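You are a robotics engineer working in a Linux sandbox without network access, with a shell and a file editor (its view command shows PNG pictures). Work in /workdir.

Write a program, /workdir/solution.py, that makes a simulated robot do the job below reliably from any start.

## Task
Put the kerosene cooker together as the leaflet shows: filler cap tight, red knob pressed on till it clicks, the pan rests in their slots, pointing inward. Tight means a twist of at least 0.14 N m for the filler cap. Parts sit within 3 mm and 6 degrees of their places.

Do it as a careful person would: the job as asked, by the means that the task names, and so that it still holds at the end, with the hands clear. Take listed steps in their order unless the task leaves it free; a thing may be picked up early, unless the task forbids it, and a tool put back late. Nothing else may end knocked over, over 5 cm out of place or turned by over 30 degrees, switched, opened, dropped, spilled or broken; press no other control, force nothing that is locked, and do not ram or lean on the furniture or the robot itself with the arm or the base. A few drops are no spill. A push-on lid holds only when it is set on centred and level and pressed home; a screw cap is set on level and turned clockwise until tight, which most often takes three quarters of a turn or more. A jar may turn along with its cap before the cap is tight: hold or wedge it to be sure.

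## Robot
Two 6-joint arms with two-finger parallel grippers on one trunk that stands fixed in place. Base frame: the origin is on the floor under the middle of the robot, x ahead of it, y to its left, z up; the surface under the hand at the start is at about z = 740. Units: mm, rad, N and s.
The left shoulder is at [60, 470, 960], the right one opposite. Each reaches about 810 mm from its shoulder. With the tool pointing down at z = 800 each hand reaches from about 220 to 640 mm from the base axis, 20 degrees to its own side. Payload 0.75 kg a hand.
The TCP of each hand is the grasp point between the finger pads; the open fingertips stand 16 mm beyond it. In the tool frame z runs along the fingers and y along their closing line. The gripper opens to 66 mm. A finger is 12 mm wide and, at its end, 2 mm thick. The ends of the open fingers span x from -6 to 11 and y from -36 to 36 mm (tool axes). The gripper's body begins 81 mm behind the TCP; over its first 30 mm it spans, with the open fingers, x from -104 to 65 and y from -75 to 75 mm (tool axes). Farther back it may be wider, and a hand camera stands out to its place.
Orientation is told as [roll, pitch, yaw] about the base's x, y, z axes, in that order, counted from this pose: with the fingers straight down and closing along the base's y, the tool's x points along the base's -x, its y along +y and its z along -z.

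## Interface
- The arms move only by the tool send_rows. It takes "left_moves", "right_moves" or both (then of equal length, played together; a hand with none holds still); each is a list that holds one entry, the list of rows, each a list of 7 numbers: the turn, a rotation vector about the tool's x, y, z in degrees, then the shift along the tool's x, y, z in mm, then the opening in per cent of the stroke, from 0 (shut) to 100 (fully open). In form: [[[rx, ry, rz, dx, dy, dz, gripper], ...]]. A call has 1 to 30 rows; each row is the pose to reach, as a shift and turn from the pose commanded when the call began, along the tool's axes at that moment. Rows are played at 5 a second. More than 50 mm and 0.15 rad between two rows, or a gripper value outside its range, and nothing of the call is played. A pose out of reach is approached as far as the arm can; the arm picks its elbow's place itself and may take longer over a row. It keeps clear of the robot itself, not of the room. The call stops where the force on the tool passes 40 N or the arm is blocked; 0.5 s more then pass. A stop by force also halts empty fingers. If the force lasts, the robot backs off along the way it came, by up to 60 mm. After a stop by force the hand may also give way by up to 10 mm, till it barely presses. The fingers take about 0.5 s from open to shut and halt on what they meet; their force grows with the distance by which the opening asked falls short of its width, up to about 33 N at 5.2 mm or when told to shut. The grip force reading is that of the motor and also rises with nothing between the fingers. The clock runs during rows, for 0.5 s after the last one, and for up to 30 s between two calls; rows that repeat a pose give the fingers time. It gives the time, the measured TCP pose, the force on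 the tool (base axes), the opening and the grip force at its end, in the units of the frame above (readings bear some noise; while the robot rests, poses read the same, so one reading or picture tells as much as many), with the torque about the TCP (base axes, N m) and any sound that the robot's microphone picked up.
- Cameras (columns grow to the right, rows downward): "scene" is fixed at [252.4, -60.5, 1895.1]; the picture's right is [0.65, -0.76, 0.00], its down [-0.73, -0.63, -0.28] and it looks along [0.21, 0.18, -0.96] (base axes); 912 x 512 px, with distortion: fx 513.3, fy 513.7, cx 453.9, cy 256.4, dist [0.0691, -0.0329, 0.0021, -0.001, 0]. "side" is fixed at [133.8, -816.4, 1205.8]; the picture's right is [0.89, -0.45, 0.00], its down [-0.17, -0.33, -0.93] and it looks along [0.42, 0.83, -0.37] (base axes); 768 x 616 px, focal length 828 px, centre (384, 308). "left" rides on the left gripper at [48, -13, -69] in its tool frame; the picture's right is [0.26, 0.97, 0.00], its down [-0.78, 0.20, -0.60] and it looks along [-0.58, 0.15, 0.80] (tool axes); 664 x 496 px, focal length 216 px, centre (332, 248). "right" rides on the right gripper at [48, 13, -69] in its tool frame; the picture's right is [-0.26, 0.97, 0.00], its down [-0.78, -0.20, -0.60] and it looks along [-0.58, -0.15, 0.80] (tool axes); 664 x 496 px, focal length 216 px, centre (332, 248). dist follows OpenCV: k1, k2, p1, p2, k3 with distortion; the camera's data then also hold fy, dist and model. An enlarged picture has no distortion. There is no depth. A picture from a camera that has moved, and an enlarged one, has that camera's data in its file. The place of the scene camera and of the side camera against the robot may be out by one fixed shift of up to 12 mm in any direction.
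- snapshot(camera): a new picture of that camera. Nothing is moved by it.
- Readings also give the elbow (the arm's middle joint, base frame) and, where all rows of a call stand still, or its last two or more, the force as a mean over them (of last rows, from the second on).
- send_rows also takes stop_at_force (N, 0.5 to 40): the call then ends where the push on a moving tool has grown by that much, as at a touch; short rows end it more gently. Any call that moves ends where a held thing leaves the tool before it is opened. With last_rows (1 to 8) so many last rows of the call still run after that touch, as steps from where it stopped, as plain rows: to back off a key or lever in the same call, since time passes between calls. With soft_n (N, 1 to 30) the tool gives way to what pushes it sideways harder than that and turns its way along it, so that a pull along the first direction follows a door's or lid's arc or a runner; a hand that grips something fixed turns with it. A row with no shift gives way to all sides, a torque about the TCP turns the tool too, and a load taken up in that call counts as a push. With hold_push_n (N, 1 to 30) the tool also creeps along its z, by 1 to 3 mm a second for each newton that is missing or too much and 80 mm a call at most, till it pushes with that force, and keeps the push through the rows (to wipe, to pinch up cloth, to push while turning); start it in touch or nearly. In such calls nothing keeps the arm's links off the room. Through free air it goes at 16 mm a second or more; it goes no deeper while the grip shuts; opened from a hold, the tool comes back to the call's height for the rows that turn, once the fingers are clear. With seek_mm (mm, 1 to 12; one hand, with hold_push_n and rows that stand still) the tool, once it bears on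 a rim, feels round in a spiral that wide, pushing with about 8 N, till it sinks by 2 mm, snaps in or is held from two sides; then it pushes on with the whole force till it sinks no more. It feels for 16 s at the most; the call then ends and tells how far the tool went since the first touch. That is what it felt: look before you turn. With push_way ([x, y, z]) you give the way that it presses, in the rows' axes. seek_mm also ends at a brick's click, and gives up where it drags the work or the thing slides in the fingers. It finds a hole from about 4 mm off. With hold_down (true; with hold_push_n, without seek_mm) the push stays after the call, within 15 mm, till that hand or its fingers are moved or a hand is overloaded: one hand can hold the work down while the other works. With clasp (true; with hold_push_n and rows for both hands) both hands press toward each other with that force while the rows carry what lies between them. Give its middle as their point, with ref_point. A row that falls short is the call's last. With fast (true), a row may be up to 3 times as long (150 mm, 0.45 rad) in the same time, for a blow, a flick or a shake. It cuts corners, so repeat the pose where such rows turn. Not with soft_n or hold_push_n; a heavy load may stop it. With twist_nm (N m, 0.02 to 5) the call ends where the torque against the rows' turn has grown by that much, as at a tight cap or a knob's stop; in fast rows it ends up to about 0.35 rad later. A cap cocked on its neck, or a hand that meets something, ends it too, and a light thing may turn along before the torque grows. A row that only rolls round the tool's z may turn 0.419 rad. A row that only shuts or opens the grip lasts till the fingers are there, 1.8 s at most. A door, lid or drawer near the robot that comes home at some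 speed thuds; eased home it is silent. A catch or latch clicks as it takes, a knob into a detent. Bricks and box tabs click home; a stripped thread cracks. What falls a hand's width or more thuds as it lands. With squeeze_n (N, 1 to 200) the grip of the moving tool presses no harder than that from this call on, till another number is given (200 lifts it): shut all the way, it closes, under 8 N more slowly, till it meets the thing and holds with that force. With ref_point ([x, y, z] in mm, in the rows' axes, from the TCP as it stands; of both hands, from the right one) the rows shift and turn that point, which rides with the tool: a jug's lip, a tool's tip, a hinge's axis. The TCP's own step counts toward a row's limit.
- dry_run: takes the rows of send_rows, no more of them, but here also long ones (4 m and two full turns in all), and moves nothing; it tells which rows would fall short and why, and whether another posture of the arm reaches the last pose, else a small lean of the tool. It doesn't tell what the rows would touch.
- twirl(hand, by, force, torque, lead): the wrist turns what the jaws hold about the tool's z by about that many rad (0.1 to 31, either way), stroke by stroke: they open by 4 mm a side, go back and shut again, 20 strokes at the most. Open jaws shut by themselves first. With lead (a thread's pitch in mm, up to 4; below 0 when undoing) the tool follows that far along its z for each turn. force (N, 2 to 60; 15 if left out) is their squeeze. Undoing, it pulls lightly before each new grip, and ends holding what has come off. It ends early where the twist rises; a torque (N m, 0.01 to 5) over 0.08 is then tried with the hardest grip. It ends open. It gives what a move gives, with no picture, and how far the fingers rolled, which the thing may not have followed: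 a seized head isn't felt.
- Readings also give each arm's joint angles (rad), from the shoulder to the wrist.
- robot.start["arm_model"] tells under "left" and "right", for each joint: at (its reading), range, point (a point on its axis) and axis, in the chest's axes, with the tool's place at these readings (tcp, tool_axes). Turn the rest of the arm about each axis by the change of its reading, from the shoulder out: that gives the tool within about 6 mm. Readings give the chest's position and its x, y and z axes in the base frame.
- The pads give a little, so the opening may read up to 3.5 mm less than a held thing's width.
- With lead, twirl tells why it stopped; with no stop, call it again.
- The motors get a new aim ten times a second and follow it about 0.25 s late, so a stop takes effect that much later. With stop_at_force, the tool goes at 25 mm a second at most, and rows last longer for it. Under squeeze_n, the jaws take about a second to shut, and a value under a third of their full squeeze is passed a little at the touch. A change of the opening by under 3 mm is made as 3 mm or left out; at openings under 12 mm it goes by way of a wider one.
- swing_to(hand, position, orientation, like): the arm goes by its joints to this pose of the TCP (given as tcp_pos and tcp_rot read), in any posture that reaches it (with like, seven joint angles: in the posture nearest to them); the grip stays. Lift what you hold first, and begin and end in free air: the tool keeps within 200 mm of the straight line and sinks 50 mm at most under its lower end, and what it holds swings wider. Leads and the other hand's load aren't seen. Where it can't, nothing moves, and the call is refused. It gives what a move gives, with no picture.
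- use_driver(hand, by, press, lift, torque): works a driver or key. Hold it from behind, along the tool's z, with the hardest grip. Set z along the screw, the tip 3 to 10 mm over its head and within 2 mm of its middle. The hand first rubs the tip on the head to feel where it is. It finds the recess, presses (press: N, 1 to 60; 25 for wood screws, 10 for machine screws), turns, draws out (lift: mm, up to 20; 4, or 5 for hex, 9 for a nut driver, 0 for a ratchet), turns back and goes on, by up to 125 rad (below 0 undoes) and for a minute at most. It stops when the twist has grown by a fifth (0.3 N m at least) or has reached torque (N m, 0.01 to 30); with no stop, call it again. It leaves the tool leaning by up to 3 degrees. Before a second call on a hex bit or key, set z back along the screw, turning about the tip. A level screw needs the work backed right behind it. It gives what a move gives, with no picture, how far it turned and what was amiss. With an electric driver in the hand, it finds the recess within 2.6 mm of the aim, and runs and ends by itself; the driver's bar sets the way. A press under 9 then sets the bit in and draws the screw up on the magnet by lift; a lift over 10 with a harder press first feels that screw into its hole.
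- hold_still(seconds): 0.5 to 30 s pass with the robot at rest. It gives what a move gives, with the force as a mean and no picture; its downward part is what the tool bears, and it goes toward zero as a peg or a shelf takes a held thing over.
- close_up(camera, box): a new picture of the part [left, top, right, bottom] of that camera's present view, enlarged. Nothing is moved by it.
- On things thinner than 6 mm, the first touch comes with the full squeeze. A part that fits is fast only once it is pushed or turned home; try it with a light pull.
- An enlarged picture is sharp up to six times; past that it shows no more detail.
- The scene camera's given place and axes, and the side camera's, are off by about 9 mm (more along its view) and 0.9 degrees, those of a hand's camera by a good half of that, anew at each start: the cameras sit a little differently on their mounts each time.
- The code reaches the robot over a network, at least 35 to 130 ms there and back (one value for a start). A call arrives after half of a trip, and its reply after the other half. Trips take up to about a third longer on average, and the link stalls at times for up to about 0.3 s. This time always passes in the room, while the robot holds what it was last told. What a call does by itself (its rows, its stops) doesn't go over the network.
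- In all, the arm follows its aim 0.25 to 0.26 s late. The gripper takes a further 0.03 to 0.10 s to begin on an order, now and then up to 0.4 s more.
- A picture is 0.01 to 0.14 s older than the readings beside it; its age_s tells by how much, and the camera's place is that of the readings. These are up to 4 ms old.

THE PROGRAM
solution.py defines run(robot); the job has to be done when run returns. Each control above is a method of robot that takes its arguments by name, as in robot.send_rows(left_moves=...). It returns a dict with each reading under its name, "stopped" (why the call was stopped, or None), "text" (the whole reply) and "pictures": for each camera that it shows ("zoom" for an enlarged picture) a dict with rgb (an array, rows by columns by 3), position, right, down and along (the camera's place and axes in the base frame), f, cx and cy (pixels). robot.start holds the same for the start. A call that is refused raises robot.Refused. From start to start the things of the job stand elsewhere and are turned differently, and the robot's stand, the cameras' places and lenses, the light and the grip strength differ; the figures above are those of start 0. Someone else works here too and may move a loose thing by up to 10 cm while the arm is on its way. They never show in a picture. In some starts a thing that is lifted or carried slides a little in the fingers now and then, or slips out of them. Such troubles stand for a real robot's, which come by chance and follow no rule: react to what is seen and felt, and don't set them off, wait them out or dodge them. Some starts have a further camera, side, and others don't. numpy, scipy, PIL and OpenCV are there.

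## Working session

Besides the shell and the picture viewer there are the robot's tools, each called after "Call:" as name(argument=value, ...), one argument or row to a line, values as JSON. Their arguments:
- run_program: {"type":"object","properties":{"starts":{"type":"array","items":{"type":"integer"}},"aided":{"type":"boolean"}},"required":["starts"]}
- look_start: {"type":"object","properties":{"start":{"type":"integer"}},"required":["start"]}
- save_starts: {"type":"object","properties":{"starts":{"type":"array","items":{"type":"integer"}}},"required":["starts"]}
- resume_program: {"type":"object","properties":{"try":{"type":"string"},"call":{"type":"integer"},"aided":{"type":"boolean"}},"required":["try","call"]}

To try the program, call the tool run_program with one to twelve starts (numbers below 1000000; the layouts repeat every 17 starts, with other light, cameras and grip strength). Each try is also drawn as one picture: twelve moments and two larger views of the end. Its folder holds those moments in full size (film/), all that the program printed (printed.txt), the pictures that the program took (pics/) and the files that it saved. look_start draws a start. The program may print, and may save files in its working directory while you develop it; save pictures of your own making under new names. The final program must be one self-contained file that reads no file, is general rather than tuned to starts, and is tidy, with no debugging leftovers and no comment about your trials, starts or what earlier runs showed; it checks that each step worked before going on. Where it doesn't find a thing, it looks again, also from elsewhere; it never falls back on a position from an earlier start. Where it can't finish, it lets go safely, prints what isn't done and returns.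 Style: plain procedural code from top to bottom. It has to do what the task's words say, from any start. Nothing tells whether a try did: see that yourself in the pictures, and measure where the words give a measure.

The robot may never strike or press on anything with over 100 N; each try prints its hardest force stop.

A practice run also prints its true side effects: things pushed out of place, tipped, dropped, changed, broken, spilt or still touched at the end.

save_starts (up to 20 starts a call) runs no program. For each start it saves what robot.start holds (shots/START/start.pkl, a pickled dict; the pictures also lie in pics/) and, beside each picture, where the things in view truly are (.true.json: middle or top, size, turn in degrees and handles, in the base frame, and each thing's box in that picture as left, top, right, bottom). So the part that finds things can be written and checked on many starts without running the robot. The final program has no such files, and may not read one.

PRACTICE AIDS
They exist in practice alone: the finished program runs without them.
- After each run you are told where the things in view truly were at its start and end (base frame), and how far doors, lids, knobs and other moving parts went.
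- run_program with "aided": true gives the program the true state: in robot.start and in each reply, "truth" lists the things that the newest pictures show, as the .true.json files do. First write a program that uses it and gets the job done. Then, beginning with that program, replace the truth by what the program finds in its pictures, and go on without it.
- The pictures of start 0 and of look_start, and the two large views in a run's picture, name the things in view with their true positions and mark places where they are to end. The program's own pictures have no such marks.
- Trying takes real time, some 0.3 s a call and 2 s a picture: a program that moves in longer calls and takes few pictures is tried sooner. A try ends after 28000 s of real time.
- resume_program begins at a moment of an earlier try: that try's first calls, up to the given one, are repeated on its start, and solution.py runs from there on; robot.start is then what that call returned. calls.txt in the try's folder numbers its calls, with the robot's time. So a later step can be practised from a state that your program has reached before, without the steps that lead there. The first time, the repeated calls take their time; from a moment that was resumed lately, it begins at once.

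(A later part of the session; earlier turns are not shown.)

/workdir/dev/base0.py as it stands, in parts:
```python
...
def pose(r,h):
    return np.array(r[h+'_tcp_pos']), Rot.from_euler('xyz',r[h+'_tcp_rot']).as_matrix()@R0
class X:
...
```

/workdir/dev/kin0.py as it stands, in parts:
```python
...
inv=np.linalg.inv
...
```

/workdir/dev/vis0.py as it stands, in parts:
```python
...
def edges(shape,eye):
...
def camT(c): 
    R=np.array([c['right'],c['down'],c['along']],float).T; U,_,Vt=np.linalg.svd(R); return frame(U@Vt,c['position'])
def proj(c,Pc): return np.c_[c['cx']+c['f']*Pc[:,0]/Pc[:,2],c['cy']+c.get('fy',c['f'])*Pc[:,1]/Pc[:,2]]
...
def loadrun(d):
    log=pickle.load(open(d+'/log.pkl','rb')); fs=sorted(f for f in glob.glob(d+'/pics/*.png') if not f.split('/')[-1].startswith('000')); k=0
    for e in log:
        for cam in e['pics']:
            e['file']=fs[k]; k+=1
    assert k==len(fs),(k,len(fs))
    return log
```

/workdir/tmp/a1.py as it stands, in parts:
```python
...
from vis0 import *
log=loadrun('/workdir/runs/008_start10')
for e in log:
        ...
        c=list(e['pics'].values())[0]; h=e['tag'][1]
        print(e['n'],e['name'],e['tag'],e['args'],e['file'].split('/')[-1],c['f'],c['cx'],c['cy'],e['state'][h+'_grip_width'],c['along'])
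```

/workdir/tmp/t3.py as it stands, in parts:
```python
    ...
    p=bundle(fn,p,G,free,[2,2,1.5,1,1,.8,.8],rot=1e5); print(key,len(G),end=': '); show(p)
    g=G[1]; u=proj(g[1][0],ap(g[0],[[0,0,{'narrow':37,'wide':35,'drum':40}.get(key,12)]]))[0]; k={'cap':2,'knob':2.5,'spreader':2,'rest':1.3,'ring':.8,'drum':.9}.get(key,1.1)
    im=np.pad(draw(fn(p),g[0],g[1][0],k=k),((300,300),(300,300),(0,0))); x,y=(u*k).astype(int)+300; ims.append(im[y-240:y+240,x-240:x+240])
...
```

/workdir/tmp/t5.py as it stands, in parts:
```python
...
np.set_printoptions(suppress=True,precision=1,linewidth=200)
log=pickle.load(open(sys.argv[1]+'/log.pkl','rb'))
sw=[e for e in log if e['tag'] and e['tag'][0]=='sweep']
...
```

View /workdir/tmp/m.png

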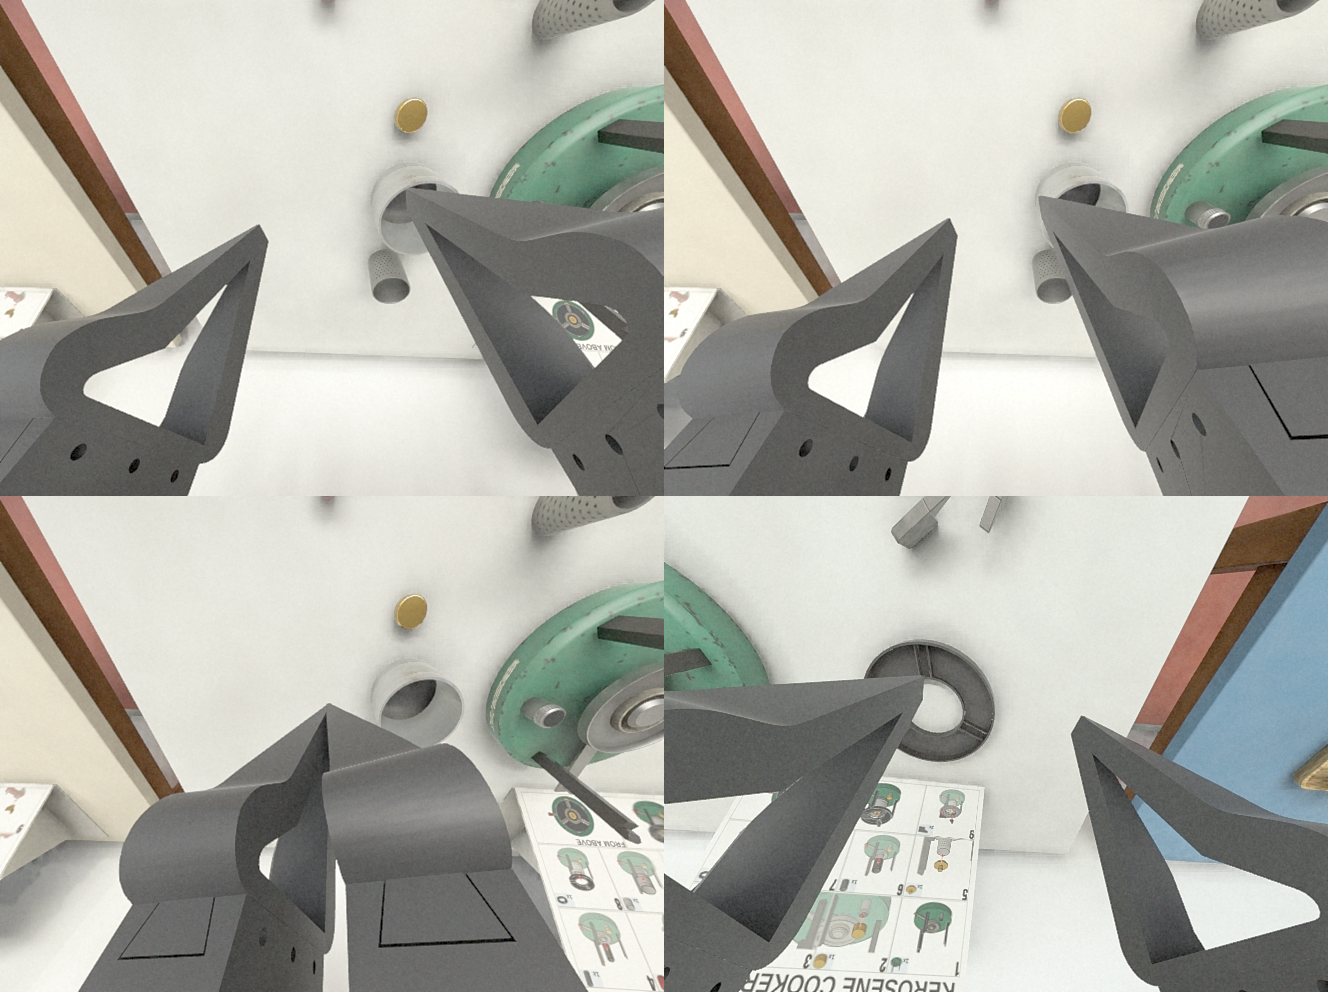

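View /workdir/tmp/ov0.png

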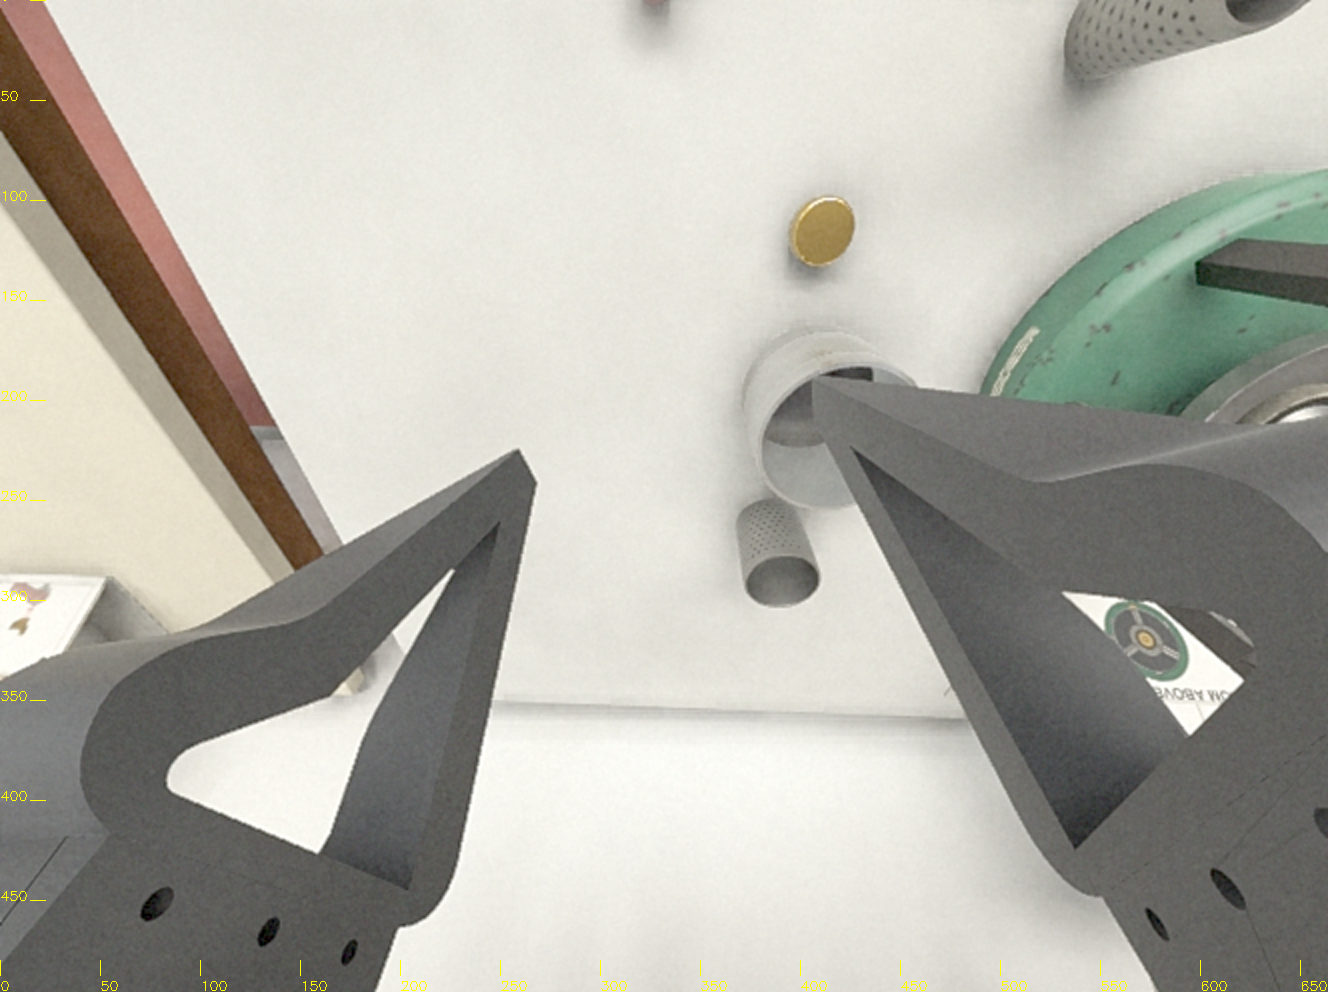

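```bash
mkdir -p /workdir/src; cd /workdir/src; cat > a_head.py <<'E'
"""Assemble the kerosene cooker: filler cap, knob, sleeves, spreader, drum, top ring and pan rests.

Every thing is known by its shape. Fitting those shapes to the scene camera's picture gives a map of the
table; fitting them to a hand camera's picture tells where that hand truly is and how it holds a part.
Lengths are in mm, angles in rad unless a name says degrees, poses are 4 x 4 matrices.
"""
import cv2
import numpy as np
from numpy.linalg import inv, norm
from scipy.ndimage import gaussian_filter1d
from scipy.spatial import ConvexHull
from scipy.spatial.transform import Rotation

TABLE = 740.0
UP = np.array([0.0, 0.0, 1.0])
HANDS = ("left", "right")
RANDOM = np.random.default_rng(0)


# ---------------------------------------------------------------- poses

def rotation(vector):
    return Rotation.from_rotvec(vector).as_matrix()


def frame(turn=np.eye(3), place=(0, 0, 0)):
    pose = np.eye(4)
    pose[:3, :3], pose[:3, 3] = turn, place
    return pose


def shift(x=0.0, y=0.0, z=0.0):
    return frame(place=(x, y, z))


def spin(angle, axis=UP):
    return frame(rotation(angle * np.asarray(axis, float)))


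def pose_of(step):
    """The pose, or stack of poses, for steps of six numbers: rotation vector, then shift."""
    step = np.asarray(step, float)
    pose = np.zeros(step.shape[:-1] + (4, 4))
    pose[..., :3, :3], pose[..., :3, 3], pose[..., 3, 3] = rotation(step[..., :3]), step[..., 3:], 1
    return pose


def step_of(pose):
    return np.r_[Rotation.from_matrix(pose[:3, :3]).as_rotvec(), pose[:3, 3]]


def moved(pose, points):
    return np.asarray(points, float) @ pose[:3, :3].T + pose[:3, 3]


def unit(vectors):
    return vectors / (norm(vectors, axis=-1, keepdims=True) + 1e-12)


def heading(pose):
    return np.arctan2(pose[1, 0], pose[0, 0])


def lean(pose):
    return np.arccos(np.clip(pose[2, 2], -1, 1))


def wrapped(angle, period=2 * np.pi):
    return (angle + period / 2) % period - period / 2


def on_table(x, y, yaw=0.0):
    return shift(x, y, TABLE) @ spin(yaw)


def spread(degrees, mm):
    """A covariance for steps, from the standard deviations of turn and shift (one or three each)."""
    return np.diag(np.r_[np.radians(degrees) * np.ones(3), np.asarray(mm) * np.ones(3)] ** 2 + 1e-10)


E
cat > b_shapes.py <<'E'
# ---------------------------------------------------------------- shapes

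WHITE, GREEN, BLACK = (1, 1, 1), (0.2, 0.45, 0.32), (0.17, 0.17, 0.17)
GREY, STEEL, HOLLOW = (0.45, 0.45, 0.44), (0.68, 0.68, 0.68), (0.28, 0.28, 0.28)
BRASS, RED = (0.62, 0.46, 0.13), (0.62, 0.12, 0.12)


def shaded(colour, facing_up):
    return np.log(np.multiply.outer(0.82 + 0.18 * np.asarray(facing_up), colour) + 0.1)


def lathe(profile, colours, at=(0, 0), smooth=()):
    """A round solid from (radius, height) points, anticlockwise; the rims listed in smooth show no edge."""
    profile, bands, tints, points, tangents = np.array(profile, float), [], [], [], []
    for i, ((r0, z0), (r1, z1)) in enumerate(zip(profile, profile[1:])):
        bands.append([*at, r0, z0, r1, z1 + 0.01 * (z0 == z1)])
        colour = colours[i] if isinstance(colours, list) else colours
        tints.append(shaded(colour, (r0 - r1) / np.hypot(r1 - r0, z1 - z0)))
        if r0 > 0 and i not in smooth:
            a = np.arange(0, 2 * np.pi, 1 / r0)
            points.append(np.c_[at[0] + r0 * np.cos(a), at[1] + r0 * np.sin(a), z0 + 0 * a])
            tangents.append(np.c_[-np.sin(a), np.cos(a), 0 * a])
    return {"bands": bands, "band tints": tints, "points": points, "tangents": tangents}


def block(corners, colour, edged=True):
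    """A convex solid round the corners; one that is not edged only hides what lies behind it."""
    hull = ConvexHull(corners)
    points, tangents = [], []
    for i, others in enumerate(hull.neighbors):
        for j in others:
            if edged and i < j and hull.equations[i, :3] @ hull.equations[j, :3] < 0.9:
                a, b = hull.points[np.intersect1d(hull.simplices[i], hull.simplices[j])]
                part = np.arange(0.8, norm(b - a) - 0.5)[:, None]
                points.append(a + part * unit(b - a))
                tangents.append(0 * part + unit(b - a))
    planes = np.unique(hull.equations.round(5), axis=0)
    tints = shaded(colour, planes[:, 2]) if edged else np.full((len(planes), 3), np.nan)
    return {"blocks": [(planes, tints)], "points": points, "tangents": tangents, "corners": [hull.points]}


def slab(outline, y0, y1, colour, degrees=0, edged=True):
    corners = [(x, y, z) for x, z in outline for y in (y0, y1)]
    return block(moved(spin(np.radians(degrees)), corners), colour, edged)


def oblong(x0, x1, z0, z1):
    return [(x0, z0), (x1, z0), (x1, z1), (x0, z1)]


def shape_of(*solids):
    shape = {key: [item for solid in solids for item in solid.get(key, [])]
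             for key in ("bands", "band tints", "blocks", "points", "tangents", "corners")}
    shape["bands"], shape["band tints"] = np.reshape(shape["bands"], (-1, 6)), np.array(shape["band tints"])
    shape["points"], shape["tangents"] = np.vstack(shape["points"]), np.vstack(shape["tangents"])
    shape["corners"] = np.vstack(shape["corners"] + [shape["points"][::4]])
    shape["middle"] = (shape["corners"].min(0) + shape["corners"].max(0)) / 2
    shape["size"] = norm(shape["corners"] - shape["middle"], axis=1).max() + 2
    return shape


def tube(outer, inner, height, colour):
    profile = [(inner, 0), (outer, 0), (outer, height), (inner + 0.6, height), (inner, height - 2), (inner, 0)]
    return shape_of(lathe(profile, [colour, colour, colour, colour, HOLLOW], smooth=(4,)))


def finger(side):
    blade = [(x, side * y, z) for z, xs, ys in FINGER_SECTIONS for x in xs for y in ys]
    ring = np.linspace(0, 2 * np.pi, 10, endpoint=False)
    shoulder = np.c_[KNUCKLE[0] + KNUCKLE[2] * np.cos(ring), KNUCKLE[1] + KNUCKLE[2] * np.sin(ring)]
    return shape_of(block(blade, BLACK), slab(list(shoulder) + FINGER_ROOT, side * KNUCKLE[3], side * KNUCKLE[4], BLACK, edged=False))


FINGER_SECTIONS = ((16, (-3, 6), (0, 2)), (-45, (-20, 25), (5, 25)))
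KNUCKLE = (20, -48, 10, 2, 25)
FINGER_ROOT = [(-20, -48), (-20, -80), (25, -80)]
POSTS, SLOTS = (90, 210, 330), (30, 150, 270)
NECK, PIN = (0, -87.5), (135.2, 0)
SHAPES = {
    "tank": shape_of(
        lathe([(0, 0), (115, 0), (115, 34), (117, 37.7), (110.6, 42.5), (103.4, 45), (0, 45)], GREEN, smooth=(2, 4, 5)),
        lathe([(0, 71), (52, 71), (52, 83), (50.7, 83), (49, 79), (49, 75), (0, 75)], GREY, smooth=(4,)),
        lathe([(25.3, 75), (25.3, 80), (23.8, 83), (22.1, 83), (22.1, 75)], GREY, smooth=(1,)),
        lathe([(16.4, 75), (16.4, 83), (13, 87), (0, 87)], GREY),
        lathe([(12.9, 45), (12.9, 76.6), (10.3, 79), (9, 79), (0, 79)], [GREY, GREY, GREY, HOLLOW], NECK),
        lathe([(3, 58), (3, 69), (1.9, 71), (0, 71)], GREY, PIN, smooth=(1,)),
        slab(oblong(20, 146, 54, 58), -8.8, 8.8, GREY),
        *[slab(oblong(88.4, 101.8, 45, 161), -8.8, 8.8, BLACK, a) for a in POSTS],
        *[slab([(95, 161), (101.8, 161), (101.8, 174.5), (99.5, 174.5), (95, 168)], -8.8, 8.8, BLACK, a) for a in POSTS]),
    "cap": shape_of(lathe([(0, 0), (17, 0), (17, 16.5), (15.7, 18), (0, 18)], BRASS, smooth=(2,))),
    "knob": shape_of(lathe([(0, 0), (9.1, 0), (9.8, 3), (11, 15.4), (10.6, 20), (8.3, 22), (0, 22)], RED, smooth=(2, 3, 4))),
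    "narrow sleeve": tube(20, 17.5, 75, GREY),
    "spreader": shape_of(lathe([(0, 0), (15, 0), (16.1, 3), (16.1, 7), (21, 7), (21, 9), (6, 11), (6, 21), (7, 21), (7, 23),
                                (6, 24), (0, 24)], BRASS, smooth=(2, 9))),
    "wide sleeve": tube(29, 26.6, 70, GREY),
    "drum": tube(48, 45.3, 80, STEEL),
    "ring": shape_of(
        lathe([(46, 0), (94, 0), (94, 18), (91, 18), (91, 4), (49, 4), (49, 11), (46, 11), (46, 0)], BLACK),
        *[slab(oblong(48.2, 91, 4, 12.8), 7.2 * side, 9 * side, BLACK, a) for a in SLOTS for side in (-1, 1)]),
    "rest": shape_of(
        slab([(-9, 1.4), (-7.6, 0), (29.6, 0), (31, 1.4), (31, 31), (27, 35), (-9, 35)], -5, 5, GREY),
        slab([(-9, 18.3), (-31, 29), (-31, 35), (-9, 35)], -5, 5, GREY)),
}
FINGERS = {side: finger(side) for side in (-1, 1)}


E
cat > c_vision.py <<'E'
# ---------------------------------------------------------------- fitting shapes to pictures
# A body is a pair of shape and pose; in this section poses are told in the camera's frame.

def picture_of(data):
    axes = np.array([data["right"], data["down"], data["along"]], float).T
    return {"light": np.log(data["rgb"].astype(np.float32) + 20), "blurred": {}, "f": data["f"],
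            "centre": np.array([data["cx"], data["cy"]], float),
            "pose": frame(Rotation.from_matrix(axes).as_matrix(), data["position"])}


def pixels(picture, points):
    return picture["centre"] + picture["f"] * points[..., :2] / np.maximum(points[..., 2:], 1)


def in_view(picture, spots, margin=3):
    size = picture["light"].shape[1::-1]
    return ((spots > margin) & (spots < np.subtract(size, margin))).all(-1)


def sample(picture, spots, halvings=0):
    """The picture's log colours at a table of spots, from a copy that is halved in size so many times."""
    if halvings not in picture["blurred"]:
        image = picture["light"]
        for _ in range(halvings):
            image = cv2.pyrDown(image)
        picture["blurred"][halvings] = image
    spots = ((spots - 0.5) / 2 ** halvings).astype(np.float32)
    return cv2.remap(picture["blurred"][halvings], spots, None, cv2.INTER_LINEAR, borderMode=cv2.BORDER_REPLICATE)


def band_hits(bands, eye, rays):
    x, y, (r0, z0, r1, z1) = eye[0] - bands[:, 0], eye[1] - bands[:, 1], bands[:, 2:].T
    dx, dy, dz = rays.T[:, :, None]
    slope = (r1 - r0) / (z1 - z0)
    radius = r0 + slope * (eye[2] - z0)
    a, b = dx ** 2 + dy ** 2 - (slope * dz) ** 2, x * dx + y * dy - radius * slope * dz
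    root = np.sqrt(b * b - a * (x * x + y * y - radius ** 2))
    far = np.stack([-b - root, -b + root]) / a
    part = (eye[2] + far * dz - z0) / (z1 - z0)
    return np.where((far > 0) & (part >= 0) & (part <= 1), far, np.inf).min(0)


@np.errstate(all="ignore")
def cast(bodies, rays):
    """How far each ray from the camera gets, and the log colour that it meets."""
    reach, tints = np.full(len(rays), np.inf), np.tile(shaded(WHITE, 1), (len(rays), 1))
    for shape, pose in bodies:
        middle = moved(pose, shape["middle"])
        near = np.flatnonzero(middle @ middle - np.maximum(rays @ middle, 0) ** 2 < shape["size"] ** 2)
        if not len(near):
            continue
        eye, local, hits = inv(pose)[:3, 3], rays[near] @ pose[:3, :3], []
        if len(shape["bands"]):
            far = band_hits(shape["bands"], eye, local)
            hits.append((far.min(1), shape["band tints"][far.argmin(1)]))
        for planes, faces in shape["blocks"]:
            rate = local @ planes[:, :3].T
            far = -(planes[:, :3] @ eye + planes[:, 3]) / rate
            entry, leave = np.where(rate < 0, far, -np.inf), np.where(rate > 0, far, np.inf).min(1)
            far = entry.max(1)
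            hits.append((np.where((far < leave) & (far > 0), far, np.inf), faces[entry.argmax(1)]))
        for far, tint in hits:
            first = far < reach[near]
            reach[near[first]], tints[near[first]] = far[first], tint[first]
    return reach, tints


def outline(shape, eye):
    """Points a millimetre apart on the shape's edges and on the flanks of its round solids, with their tangents."""
    points, tangents = [shape["points"]], [shape["tangents"]]
    for x, y, r0, z0, r1, z1 in shape["bands"]:
        if z1 - z0 > 1:
            slope = (r1 - r0) / (z1 - z0)
            cosine = (r0 + slope * (eye[2] - z0)) / (np.hypot(eye[0] - x, eye[1] - y) + 1e-6)
            for side in (-1, 1) if abs(cosine) < 1 else ():
                a = np.arctan2(eye[1] - y, eye[0] - x) + side * np.arccos(cosine)
                way = unit(np.array([slope * np.cos(a), slope * np.sin(a), 1]))
                part = np.arange(0.5, np.hypot(r1 - r0, z1 - z0))[:, None]
                points.append((x + r0 * np.cos(a), y + r0 * np.sin(a), z0) + part * way)
                tangents.append(0 * part + way)
    return np.vstack(points), np.vstack(tangents)


def edge_marks(picture, bodies, others, count):
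    """About count visible spots on the bodies' edges, each with its normal and the colours due on both sides."""
    points, tangents, owners = [], [], []
    for number, (shape, pose) in enumerate(bodies):
        local, ways = outline(shape, inv(pose)[:3, 3])
        points.append(moved(pose, local))
        tangents.append(ways @ pose[:3, :3].T)
        owners.append(np.full(len(local), number))
    points, tangents, owners = np.vstack(points), np.vstack(tangents), np.concatenate(owners)
    spots = pixels(picture, points)
    along = pixels(picture, points + tangents) - spots
    length = np.cumsum(norm(along, axis=1) * (in_view(picture, spots) & (points[:, 2] > 10)))
    pitch = max(length[-1] / count / 2, 2)
    keep = np.flatnonzero(np.diff(length // pitch, prepend=0))
    points, owners, normals = points[keep], owners[keep], unit(along[keep])[:, ::-1] * (-1, 1)
    aside = np.c_[normals, np.zeros(len(keep))] * points[:, 2:] / picture["f"]
    rays = np.vstack([points + 0.08 * unit(aside), points - 0.08 * unit(aside), points + 1.2 * aside, points - 1.2 * aside])
    reach, tints = cast(list(bodies) + list(others), unit(rays))
    reach, tints = reach.reshape(4, -1), tints.reshape(4, -1, 3)
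    seen = (reach[:2].max(0) > norm(points, axis=1) - 0.8) & np.isfinite(tints).all((0, 2))
    return {"points": points[seen], "normals": normals[seen], "aside": aside[seen], "owners": owners[seen],
            "tints": tints[2:, seen], "contrast": (tints[2] - tints[3])[seen], "pitch": pitch}


def likeness(contrast, due):
    """How well colour steps found (any table by mark by 3) match the steps due, from below 0 to 1."""
    size = norm(due, axis=1)
    plain = size < 0.25
    forward = np.einsum("...ij,ij->...i", contrast, unit(due))
    total = np.sqrt(np.einsum("...j,...j->...", contrast, contrast))
    match = np.clip((1.6 * forward - 0.6 * total) / np.maximum(0.5 * size, 0.12), -0.3, 1)
    return np.where(plain, 0.4 * np.minimum(total / 0.2, 1), match)


def rate_poses(picture, marks, changes, halvings):
    """For a stack of changes of pose, how well the marks then lie on the picture's edges."""
    sides = []
    for side in (1, -1):
        points = marks["points"] + side * 1.2 * 2 ** halvings * marks["aside"]
        points = points @ changes[:, :3, :3].transpose(0, 2, 1) + changes[:, None, :3, 3]
        sides.append(sample(picture, pixels(picture, points), halvings))
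    return likeness(sides[0] - sides[1], marks["contrast"]).mean(1)


def mark_slopes(picture, marks, pivot):
    """Pixels that each mark moves along its normal for a step about the pivot."""
    points, normals = marks["points"], marks["normals"]
    push = np.c_[normals, -(normals * points[:, :2]).sum(1) / points[:, 2]] * picture["f"] / points[:, 2:]
    push = push @ pivot[:3, :3]
    return np.c_[np.cross(moved(inv(pivot), points), push), push]


def nearest_edges(picture, marks, window):
    """The offset in pixels from each mark to a fitting edge within the window, and how much to trust it."""
    offsets = np.arange(-window - 3, window + 3.1, 0.5)
    normals = marks["normals"][:, None]
    line = pixels(picture, marks["points"])[:, None] + offsets[:, None] * normals
    light = np.mean([sample(picture, line + k * normals[..., ::-1] * (1, -1)) for k in (-1, 0, 1)], 0)
    slope = gaussian_filter1d(light, 1.4, axis=1, order=1)[:, 5:-5].transpose(1, 0, 2) * 5
    offsets, size = offsets[6:-6], norm(slope, axis=2)
    peak = (size[1:-1] > size[:-2]) & (size[1:-1] >= size[2:])
    worth = likeness(slope[1:-1], marks["contrast"]) * peak
    best, each = (worth * np.exp(-(offsets[:, None] / window) ** 2)).argmax(0), np.arange(len(normals))
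    before, at, after = size[best, each], size[best + 1, each], size[best + 2, each]
    fine = np.clip((before - after) / np.minimum(before - 2 * at + after, -1e-6), -1, 1) / 4
    return offsets[best] + fine, np.maximum(worth[best, each], 0)


def placed(bodies, change):
    return [(shape, change @ pose) for shape, pose in bodies]


def search(picture, bodies, others, pivot, prior):
    """The likeliest step about the pivot, by a swarm of guesses that narrows from coarse to fine."""
    marks = edge_marks(picture, bodies, others, 160)
    if len(marks["points"]) < 12:
        return np.zeros(6)
    slopes = mark_slopes(picture, marks, pivot)
    metric, weight = slopes.T @ slopes / len(slopes), inv(prior)
    doubt = np.sqrt(np.trace(metric @ prior))
    swarm = RANDOM.multivariate_normal(np.zeros(6), 1.5 * prior, int(np.clip(120 * doubt, 200, 4000)), method="eigh")
    coarsest = int(np.clip(np.log2(doubt / 3 + 1), 0, 3))
    for halvings in [coarsest] + [level for level in range(coarsest, -1, -1) for _ in range(2)]:
        marks_near = rate_poses(picture, marks, pivot @ pose_of(swarm) @ inv(pivot), halvings)
        order = np.argsort(0.002 * ((swarm @ weight) * swarm).sum(1) - marks_near)
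        best = swarm[order[:40]]
        jitter = inv(4 * weight + metric / 0.5 / 4 ** halvings)
        swarm = np.vstack([best, np.repeat(best, 10, 0) + RANDOM.multivariate_normal(np.zeros(6), jitter, 400, method="eigh")])
    return swarm[0]


def fit(picture, bodies, others, pivot, prior, step=None):
    """Move the bodies as one, by a step about the pivot with the given covariance, onto the picture's edges.

    Gives the step, the change of pose, the information gained, and for each body the share of its edges that was
    found and their length in pixels.
    """
    step = search(picture, bodies, others, pivot, prior) if step is None else step
    weight = inv(prior)
    gained, share, length = np.zeros((6, 6)), np.zeros(len(bodies)), np.zeros(len(bodies))
    for window in (6, 4, 2.5, 2):
        marks = edge_marks(picture, placed(bodies, pivot @ pose_of(step) @ inv(pivot)), others, 500)
        if len(marks["points"]) < 8:
            break
        offsets, trust = nearest_edges(picture, marks, window)
        slopes, extra = mark_slopes(picture, marks, pivot @ pose_of(step)), np.zeros(6)
        for _ in range(6):
            misses = offsets - slopes @ extra
            weights = trust / (1 + (4 * misses / window) ** 2) ** 2 * min(1, marks["pitch"] / 4)
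            gained = slopes.T @ (slopes * weights[:, None])
            extra = np.linalg.solve(gained + weight, slopes.T @ (weights * offsets) - weight @ step)
        step = step_of(pose_of(step) @ pose_of(extra))
        due = likeness(marks["contrast"], marks["contrast"]).clip(0.4)
        length = np.bincount(marks["owners"], due, len(bodies))
        share = np.bincount(marks["owners"], trust * (abs(misses) < 1), len(bodies)) / (length + 1e-6)
        length = length * marks["pitch"]
    return {"step": step, "change": pivot @ pose_of(step) @ inv(pivot), "gained": gained, "share": share, "length": length,
            "score": share @ length / (length.sum() + 1e-6)}


E
cat > ../dev/lab.py <<'E'
import sys,glob,json,pickle,time,os
SRC='/workdir/src/'
for _f in sorted(glob.glob(SRC+'[a-y]_*.py')): exec(compile(open(_f).read(),_f,'exec'),globals())
np.set_printoptions(suppress=True,precision=2,linewidth=200)
def loadpic(f):
    c=json.load(open(f[:-4]+'.json')); c['rgb']=cv2.imread(f)[:,:,::-1].copy(); p=picture_of(c); p['rgb']=c['rgb']; p['file']=f; return p
def loadrun(d):
    log=pickle.load(open(d+'/log.pkl','rb')); fs=sorted(f for f in glob.glob(d+'/pics/*.png') if not f.split('/')[-1].startswith('000')); k=0
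    for e in log:
        for cam in e['pics']:
            e['file']=fs[k]; k+=1
    return log
def readT(r,h): return frame(Rotation.from_euler('xyz',r[h+'_tcp_rot']).as_matrix()@np.diag([-1.,1,-1]),r[h+'_tcp_pos'])
KINDS=[('tank','tank'),('cap','cap'),('knob','knob'),('narrow','narrow sleeve'),('spreader','spreader'),('wide','wide sleeve'),('drum','drum'),('ring','ring'),('rest','rest')]
def kind_of(name):
    for a,b in KINDS:
        if a in name: return b
def truthT(t):
    T=on_table(t['centre'][0],t['centre'][1],np.radians(t['yaw']))
    return T@shift(-14.5) if 'tank' in t['name'] else T
def draw(p,bodies,others=(),k=1,im=None,col=(0,255,255),gamma=.65):
    if im is None: im=cv2.resize((np.clip((np.exp(p['light'][:,:,::-1])-20)/255.,0,1)**gamma*255).astype(np.uint8),None,fx=k,fy=k,interpolation=cv2.INTER_CUBIC)
    m=edge_marks(p,bodies,others,1500)
    for u,c in zip(pixels(p,m['points']),m['contrast']): cv2.circle(im,(int((u[0]*k-.5)*16),int((u[1]*k-.5)*16)),10,col if norm(c)>.25 else (255,128,0),-1,cv2.LINE_AA,4)
    return im
E
cd /workdir; cat > tmp/a2.py <<'E'
exec(open('/workdir/dev/lab.py').read())
from scipy.optimize import least_squares
st=pickle.load(open('/workdir/shots/10/start.pkl','rb'))
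M=inv(readT(st,'right'))@picture_of(st['pictures']['right'])['pose']; print(M)
# hand-picked features: (side,width,u,v)
F={'tip near':[(-1,66,259,225),(1,66,407,188),(-1,40,285,219),(1,40,375,197),(-1,0,329,208)],
'tip far':[(-1,66,268,242),(1,66,408,208),(-1,40,293,235),(1,40,376,211)],
'hole far root':[(-1,66,205,445),(1,66,538,424),(-1,40,248,441),(1,40,472,428),(-1,0,322,434)],
'hole tip':[(-1,66,250,260),(1,66,426,223),(-1,40,280,254),(1,40,388,232)],
'kink':[(-1,66,155,310),(1,66,520,241),(-1,40,207,302),(1,40,440,257)],
'screw':[(-1,66,78,452),(-1,40,142,448),(1,40,535,424),(-1,0,263,441)],
'screw3':[(-1,66,175,476),(1,66,578,462),(-1,40,224,473),(1,40,495,464),(-1,0,314,468)],
'root corner':[(-1,66,53,417),(-1,40,122,412),(1,40,533,367),(-1,0,253,397),(1,0,346,386)]}
ks=list(F)
def res(x):
    C=inv(M@pose_of(x[:6])); r=[x[:3]/.01,x[3:6]/3]
    for i,k in enumerate(ks):
        P=x[6+3*i:9+3*i]
        for s,w,u,v in F[k]:
            q=moved(C,[P[0],s*(w/2+P[1]),P[2]]); r.append(np.array([332,248])+216.5*q[:2]/q[2]-(u,v))
    r.append([(x[8]-16)*3])
    return np.concatenate(r)
s=least_squares(res,np.r_[np.zeros(6),np.tile([0,2,-10],len(ks))],loss='soft_l1'); print(np.degrees(s.x[:3]),s.x[3:6],s.fun)
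for i,k in enumerate(ks): print(k,s.x[6+3*i:9+3*i])
E
python3 tmp/a2.py
```

```text
[[ -0.26  -0.78  -0.58  47.26]
 [  0.97  -0.2   -0.15  12.93]
 [  0.    -0.6    0.8  -68.85]
 [  0.     0.     0.     1.  ]]
[-0.08 -0.23 -0.37] [-0.49 -0.29  0.61] [-0.14 -0.4  -0.64 -0.16 -0.1   0.2  -0.39 -0.46  0.62  1.38  0.56 -0.82  0.35 -0.    0.36 -0.15 -0.84 -2.17 -0.35  0.6   0.22 -0.96  0.82  4.46 -0.25 -0.65  1.02 -0.89  1.09  0.53  0.19 -0.65  2.07
  2.76 -0.2   0.25 -0.31  0.49  0.09 -0.08  0.19 -0.67 -0.13 -0.35 -2.5   2.17 -3.46 -1.27  0.84  0.23 -0.59  0.56  1.47  0.37 -0.07 -0.46 -0.37 -0.19 -0.22 -0.3   1.26 -1.83  2.16  0.73 -0.07 -0.59
  0.65  2.33  0.05 -0.79 -0.41 -2.61 -2.25  1.66 -6.51 -0.05  0.42  1.01 -0.02]
tip near [ 7.58 -0.19 15.99]
tip far [-0.59 -0.81 15.14]
hole far root [-17.93   6.75 -53.54]
hole tip [ 1.95  0.87 -2.17]
kink [ 17.41   5.39 -36.63]
screw [ 11.44   7.01 -60.16]
screw3 [-11.73   6.7  -60.06]
root corner [ 18.72   6.66 -57.27]
```

```bash
cd /workdir; cat > tmp/a3.py <<'E'
exec(open('/workdir/dev/lab.py').read())
from scipy.optimize import least_squares
from scipy.sparse import lil_matrix
pics=[]
for s in range(17):
    st=pickle.load(open(f'/workdir/shots/{s}/start.pkl','rb'))
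    for h in HANDS:
        p=picture_of(st['pictures'][h]); pics.append(dict(p=p,M=inv(readT(st,h))@p['pose'],w=st[h+'_grip_width'],cam=len(pics),h=h,s=s))
log=loadrun('/workdir/runs/008_start10')
for e in log:
    if e['tag'] and e['tag'][0]=='finger' and e['name']=='snapshot':
        h=e['tag'][1]; b=pics[20+HANDS.index(h)]
        pics.append(dict(b,p=loadpic(e['file']),w=e['state'][h+'_grip_width']))
def corners(g):
    a0,a1,b0,b1,c0,c1,d0,d1=g
    f=lambda near,out,z:np.array([(c0+c1*(16-z)/60) if near else (d0+d1*(16-z)/60),(b0+b1*(16-z)/60) if out else (a0+a1*(16-z)/60),z])
    return f
LINES=[((1,1,14),(1,1,-20)),((1,0,8),(1,0,-28)),((0,0,14),(0,0,-42)),((0,0,16),(1,0,16))]
def seg(g,k,side,w):
    f=corners(g); P=np.array([f(*a) for a in LINES[k]]); P[:,1]=side*(P[:,1]+w/2); return P
g=np.array([-.4,6.3,1.6,20,7.3,11.3,-1,-19.]); X=np.zeros((34,6))
# outer slope first guess from the picture
for it,W in enumerate((22,14,9,6,4,3,2,2)):
    obs=[]
    for q in pics:
        C=inv(q['M']@pose_of(X[q['cam']])); p=q['p']
        for side in (-1,1):
            for k in range(4):
                if q['w']<30 and not (k==0): continue
                if k==1 and W>4: continue
                A=pixels(p,moved(C,seg(g,k,side,q['w']))); d=unit(A[1]-A[0]); n=np.array([-d[1],d[0]])
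                mid=pixels(p,moved(C,[[3,side*(q['w']/2+6),-20]]))[0]
                if (mid-A[0])@n>0: n=-n
                t=np.linspace(.2,.8,3) if k==3 else np.linspace(0,1,14); U=A[0]+t[:,None]*(A[1]-A[0])
                P=np.c_[(U-p['centre'])/p['f'],np.ones(len(U))]*100
                m=dict(points=P,normals=np.tile(n,(len(U),1)),contrast=np.tile([.8,.8,.8] if k!=1 else [0,0,0.],(len(U),1)))
                off,tr=nearest_edges(p,m,W); ok=tr>(.6 if k!=1 else .15)
                if ok.sum(): obs.append((q,side,k,(U+off[:,None]*n)[ok]))
    def res(x):
        r=[]; Cs={}
        for q,side,k,U in obs:
            c=q['cam']
            if c not in Cs: Cs[c]=inv(q['M']@pose_of(x[8+6*c:14+6*c]))
            A=pixels(q['p'],moved(Cs[c],seg(x[:8],k,side,q['w']))); d=unit(A[1]-A[0]); r.append((U-A[0])@[-d[1],d[0]])
        Y=x[8:].reshape(-1,6)
        return np.concatenate(r+[(Y/[.01,.01,.01,3,3,3]).ravel()*.3*max(1,W/4),[(x[2]-x[0]-2)*30]])
    n=sum(len(o[3]) for o in obs); S=lil_matrix((n+205,212)); S[:,:8]=1; i=0
    for q,side,k,U in obs: S[i:i+len(U),8+6*q['cam']:14+6*q['cam']]=1; i+=len(U)
    for j in range(204): S[n+j,8+j]=1
    s=least_squares(res,np.r_[g,X.ravel()],loss='cauchy',f_scale=W/5,jac_sparsity=S,x_scale='jac',max_nfev=25,tr_options=dict(atol=1e-10,btol=1e-10)); g=s.x[:8]; X=s.x[8:].reshape(-1,6)
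    print(W,n,np.median(abs(s.fun[:n])),g)
print(np.c_[np.degrees(X[:,:3]),X[:,3:]]); print('mean',np.degrees(X[:,:3]).mean(0),X[:,3:].mean(0),'sd',np.degrees(X[:,:3]).std(0),X[:,3:].std(0))
for q in pics[:6]: print(q['M'][:3,3],q['p']['f'])
pickle.dump((g,X),open('/workdir/tmp/finger.pkl','wb'))
E
time python3 tmp/a3.py
```

```text
22 2195 0.8445043733482162 [ -0.23   5.05   1.76  27.03   7.37  10.62  -1.38 -19.56]
14 2185 0.4646881477467788 [ -0.12   4.87   1.9   26.03   7.39  11.57  -1.79 -19.06]
9 2102 0.24134670133819464 [  0.03   4.75   2.03  23.96   7.42  12.63  -2.07 -19.12]
6 2033 0.15072596503114455 [  0.19   4.71   2.2   22.26   7.47  13.22  -2.27 -19.08]
4 2823 0.1934252069967281 [  0.21   4.51   1.64  24.34   7.51  12.57  -2.41 -18.73]
3 2754 0.16902529372842542 [  0.22   4.46   1.64  24.35   7.51  12.58  -2.39 -18.69]
2 2650 0.14802202818634552 [  0.25   4.44   1.73  24.27   7.51  12.6   -2.4  -18.68]
2 2655 0.1458390905642508 [  0.26   4.42   1.74  24.26   7.5   12.61  -2.4  -18.67]
[[  0.2    0.     0.01   0.4    0.27  -1.52]
 [  0.42   1.69  -0.77  -7.92  -1.97  -4.57]
 [  1.47   4.18  -3.24  -8.06  -2.08  -1.94]
 [  0.34   0.11   0.53  -0.76  -1.27   5.52]
 [  0.24   0.13  -0.17   5.17  -0.19  -3.56]
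 [ -0.17   1.05   0.2    2.22   2.75   1.31]
 [ -5.84   2.83  -3.5   -7.35 -10.02   7.25]
 [  2.71  -0.8    2.61   2.13   6.36  -2.16]
 [  0.05  -0.34  -0.05   1.38  -3.04  16.17]
 [  0.55   1.23  -0.24  -0.12  -2.76   6.83]
 [  0.07  -0.84  -0.03   2.59  -0.81   0.9 ]
 [  0.53  -0.25   0.52  -3.02   1.7   -9.64]
 [ -1.12   1.68  -1.39  -5.74  -1.98   8.96]
 [  0.62   0.14   0.56  -2.22   3.11  -0.75]
 [  0.12  -0.19   0.2    2.93   2.53   4.61]
 [  0.21   1.01   0.49  -3.48   2.07   2.52]
 [  0.23  -0.3   -0.7    3.94   4.36  -2.89]
 [ -0.26  -2.45   1.73  11.66  -0.57   7.79]
 [  0.18  -0.64  -0.5   -4.08   1.62  -1.81]
 [ -0.73  -3.92   2.76  10.03  -2.65   6.54]
 [ -0.06  -0.6   -0.02  -1.28   1.83   5.59]
 [  0.22   0.08  -0.07  -0.87   0.87  -2.09]
 [  0.04  -2.05   0.8    3.58  -1.03   7.38]
 [  0.51   0.39  -0.18  -3.76  -1.44  -4.5 ]
 [  1.86   3.43  -3.13  -5.83   6.19  -5.22]
 [ -0.07  -2.88   3.09   8.86  -2.99   9.44]
 [  0.46  -0.57   0.34   2.58  -0.73  -5.28]
 [  0.55   1.02   0.2   -3.85  -3.02   7.72]
 [  0.11  -0.47  -0.26   0.1   -1.15   2.34]
 [ -0.08   0.21   0.    -3.62  -3.78   5.03]
 [  0.64  -1.82   1.51   3.04  -2.77   2.25]
 [  0.29   1.2   -0.61  -2.88  -0.99  -2.17]
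 [  0.25  -0.54  -0.32  -3.78   2.72  -4.32]
 [  1.01   0.09   0.37   1.28   0.61  -1.12]]
mean [0.16 0.05 0.02] [-0.2  -0.24  1.61] sd [1.24 1.62 1.41] [4.77 3.1  5.54]
[ 47.99 -12.48 -69.75] 216.5
[ 47.2   12.13 -68.43] 216.5
[ 48.34 -12.61 -70.23] 216.5
[ 46.98  12.14 -68.64] 216.5
[ 47.41 -12.41 -69.79] 216.5
[ 48.38  11.87 -68.58] 216.5
real	0m23.425s
user	0m23.349s
sys	0m0.248s
```

```bash
cd /workdir; python3 - <<'E'
s=open('src/b_shapes.py').read()
i=s.index('def finger(side):'); j=s.index('POSTS, SLOTS')
s=s[:i]+'''def finger(side):
    """A finger as the hand camera sees it, in the tool's frame when shut: the blade, and the knuckle behind it."""
    blade = [(7.5, 0.2, 16), (7.5, 1.8, 16), (-2.4, 0.2, 16), (-2.4, 1.8, 16),
             (18, 3.9, -34), (18, 22, -34), (-23, 5.1, -50), (-23, 28.5, -50)]
    knuckle = [(16, -29), (27, -36), (32, -43), (31, -54), (24, -82), (-20, -82), (-24, -47)]
    return shape_of(block(np.multiply(blade, (1, side, 1)), BLACK), slab(knuckle, 3 * side, 28 * side, BLACK, edged=False))


'''+s[j:]
open('src/b_shapes.py','w').write(s)
E
cat > tmp/a4.py <<'E'
exec(open('/workdir/dev/lab.py').read())
ims=[]
def fing(C,w): return [(FINGERS[s],C@shift(0,s*w/2)) for s in (-1,1)]
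X=[]
for s in range(17):
    st=pickle.load(open(f'/workdir/shots/{s}/start.pkl','rb'))
    for h in HANDS:
        p=picture_of(st['pictures'][h]); M=inv(readT(st,h))@p['pose']; t=time.time()
        f=fit(p,fing(inv(M),st[h+'_grip_width']),[],np.eye(4),spread(.6,4))
        X.append(step_of(inv(f['change'])))
        print(s,h,np.degrees(f['step'][:3]),f['step'][3:],f['share'],f['length'],'%.2f'%(time.time()-t))
        if s in(1,3,10): ims.append(draw(p,placed(fing(inv(M),66),f['change'])))
pickle.dump(np.array(X),open('/workdir/tmp/X.pkl','wb'))
cv2.imwrite('/workdir/tmp/m.png',np.vstack([np.hstack(ims[i:i+2]) for i in (0,2,4)]))
E
python3 tmp/a4.py
```

```text
0 left [-0.17 -0.05 -0.04] [-0.32 -0.11  1.2 ] [0.73 0.9 ] [266.09 288.06] 0.06
0 right [ 0.35 -0.48  0.53] [5.56 3.12 4.83] [0.99 0.35] [277.41 272.65] 0.06
1 left [-0.    0.14 -0.5 ] [0.07 6.71 5.38] [0.7 0.8] [261.61 275.17] 0.06
1 right [-0.34 -0.17 -0.46] [ 0.91  1.28 -5.73] [0.96 0.69] [325.54 315.26] 0.06
2 left [-0.25 -0.14  0.15] [-5.16  0.26  3.27] [0.64 0.71] [271.38 274.72] 0.06
2 right [ 0.14 -0.87 -0.15] [-2.48 -2.71 -1.54] [0.9  0.66] [302.73 273.23] 0.06
3 left [-0.12 -0.23 -0.31] [ 1.07 -2.68  2.41] [0.26 0.74] [250.69 273.82] 0.06
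3 right [-0.09 -0.01 -0.46] [  3.09   0.52 -10.29] [0.95 0.6 ] [339.1 339.1] 0.06
4 left [-0.17  0.42 -0.12] [ -1.18  -2.71 -11.01] [0.86 0.88] [321.01 329.92] 0.09
4 right [-0.52 -0.31 -0.71] [-3.7   1.5  -0.64] [0.96 0.63] [310.08 276.56] 0.07
5 left [0.   0.55 0.03] [-2.11  1.09 -1.27] [0.71 0.79] [286.61 299.94] 0.06
5 right [-0.14  0.34 -0.38] [ 3.01 -0.87  8.84] [0.94 0.35] [249.65 239.28] 0.06
6 left [ 0.31  0.58 -0.3 ] [ 1.59 -1.41 -5.64] [0.6  0.61] [296.   320.21] 0.06
6 right [-0.54 -0.14 -0.42] [ 2.24 -2.79  0.29] [0.9  0.47] [290.18 276.13] 0.07
7 left [-0.11  0.13 -0.23] [-2.87 -2.42 -4.84] [0.62 0.87] [309.47 313.34] 0.06
7 right [-0.2  -0.8  -0.43] [ 3.18 -2.03 -2.71] [0.95 0.7 ] [304.64 297.19] 0.06
8 left [-0.18  0.17  0.7 ] [-3.62 -4.25  2.62] [0.49 0.83] [263.85 270.48] 0.06
8 right [-0.09 -0.6   0.35] [-6.25 -1.97 -4.16] [0.95 0.73] [333.81 278.36] 0.07
9 left [-0.18  0.53  0.45] [ 4.28 -1.5   1.51] [0.81 0.61] [245.95 285.66] 0.06
9 right [ 0.24  0.08 -0.1 ] [-3.01 -1.07 -1.7 ] [0.93 0.86] [306.65 278.07] 0.06
10 left [0.02 0.46 0.01] [ 1.47 -1.88 -5.68] [0.74 0.85] [294.13 323.09] 0.06
10 right [-0.12  0.09  0.06] [ 0.56 -0.66  1.85] [0.98 0.62] [292.42 270.3 ] 0.07
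11 left [ 0.03 -0.04  0.7 ] [ 1.2  -6.05 -0.59] [0.47 0.78] [260.32 281.11] 0.09
11 right [-0.43 -0.2   0.16] [3.39 1.72 4.12] [0.99 0.55] [280.93 271.77] 0.09
12 left [-0.17 -0.08 -0.18] [-3.53  0.47 -4.85] [0.16 0.84] [307.3  311.04] 0.08
12 right [-0.43 -0.47 -0.72] [-2.86 -0.54 -5.12] [0.94 0.89] [338.64 296.31] 0.07
13 left [-0.38  0.34 -0.32] [-2.12  1.05  4.89] [0.88 0.76] [252.77 269.25] 0.06
13 right [-0.39 -0.73 -0.18] [ 3.53  3.25 -8.04] [0.97 0.56] [337.19 329.44] 0.06
14 left [-0.18  0.34  0.3 ] [ 0.14  1.12 -2.54] [0.39 0.9 ] [288.55 316.51] 0.06
14 right [ 0.08 -0.06  0.06] [ 3.41  3.89 -5.29] [0.95 0.62] [318.04 316.99] 0.06
15 left [-0.38  0.37 -0.31] [1.78 1.79 4.25] [0.56 0.9 ] [251.85 275.88] 0.07
15 right [-0.18 -0.   -0.38] [-1.31 -0.22  8.66] [0.96 0.57] [260.64 230.24] 0.09
16 left [-0.25  0.43  0.3 ] [ 4.02 -2.58  4.05] [0.65 0.85] [226.15 275.1 ] 0.08
16 right [-0.76 -0.03 -0.34] [-1.36 -0.13  0.68] [0.9  0.47] [305.62 268.06] 0.08
```

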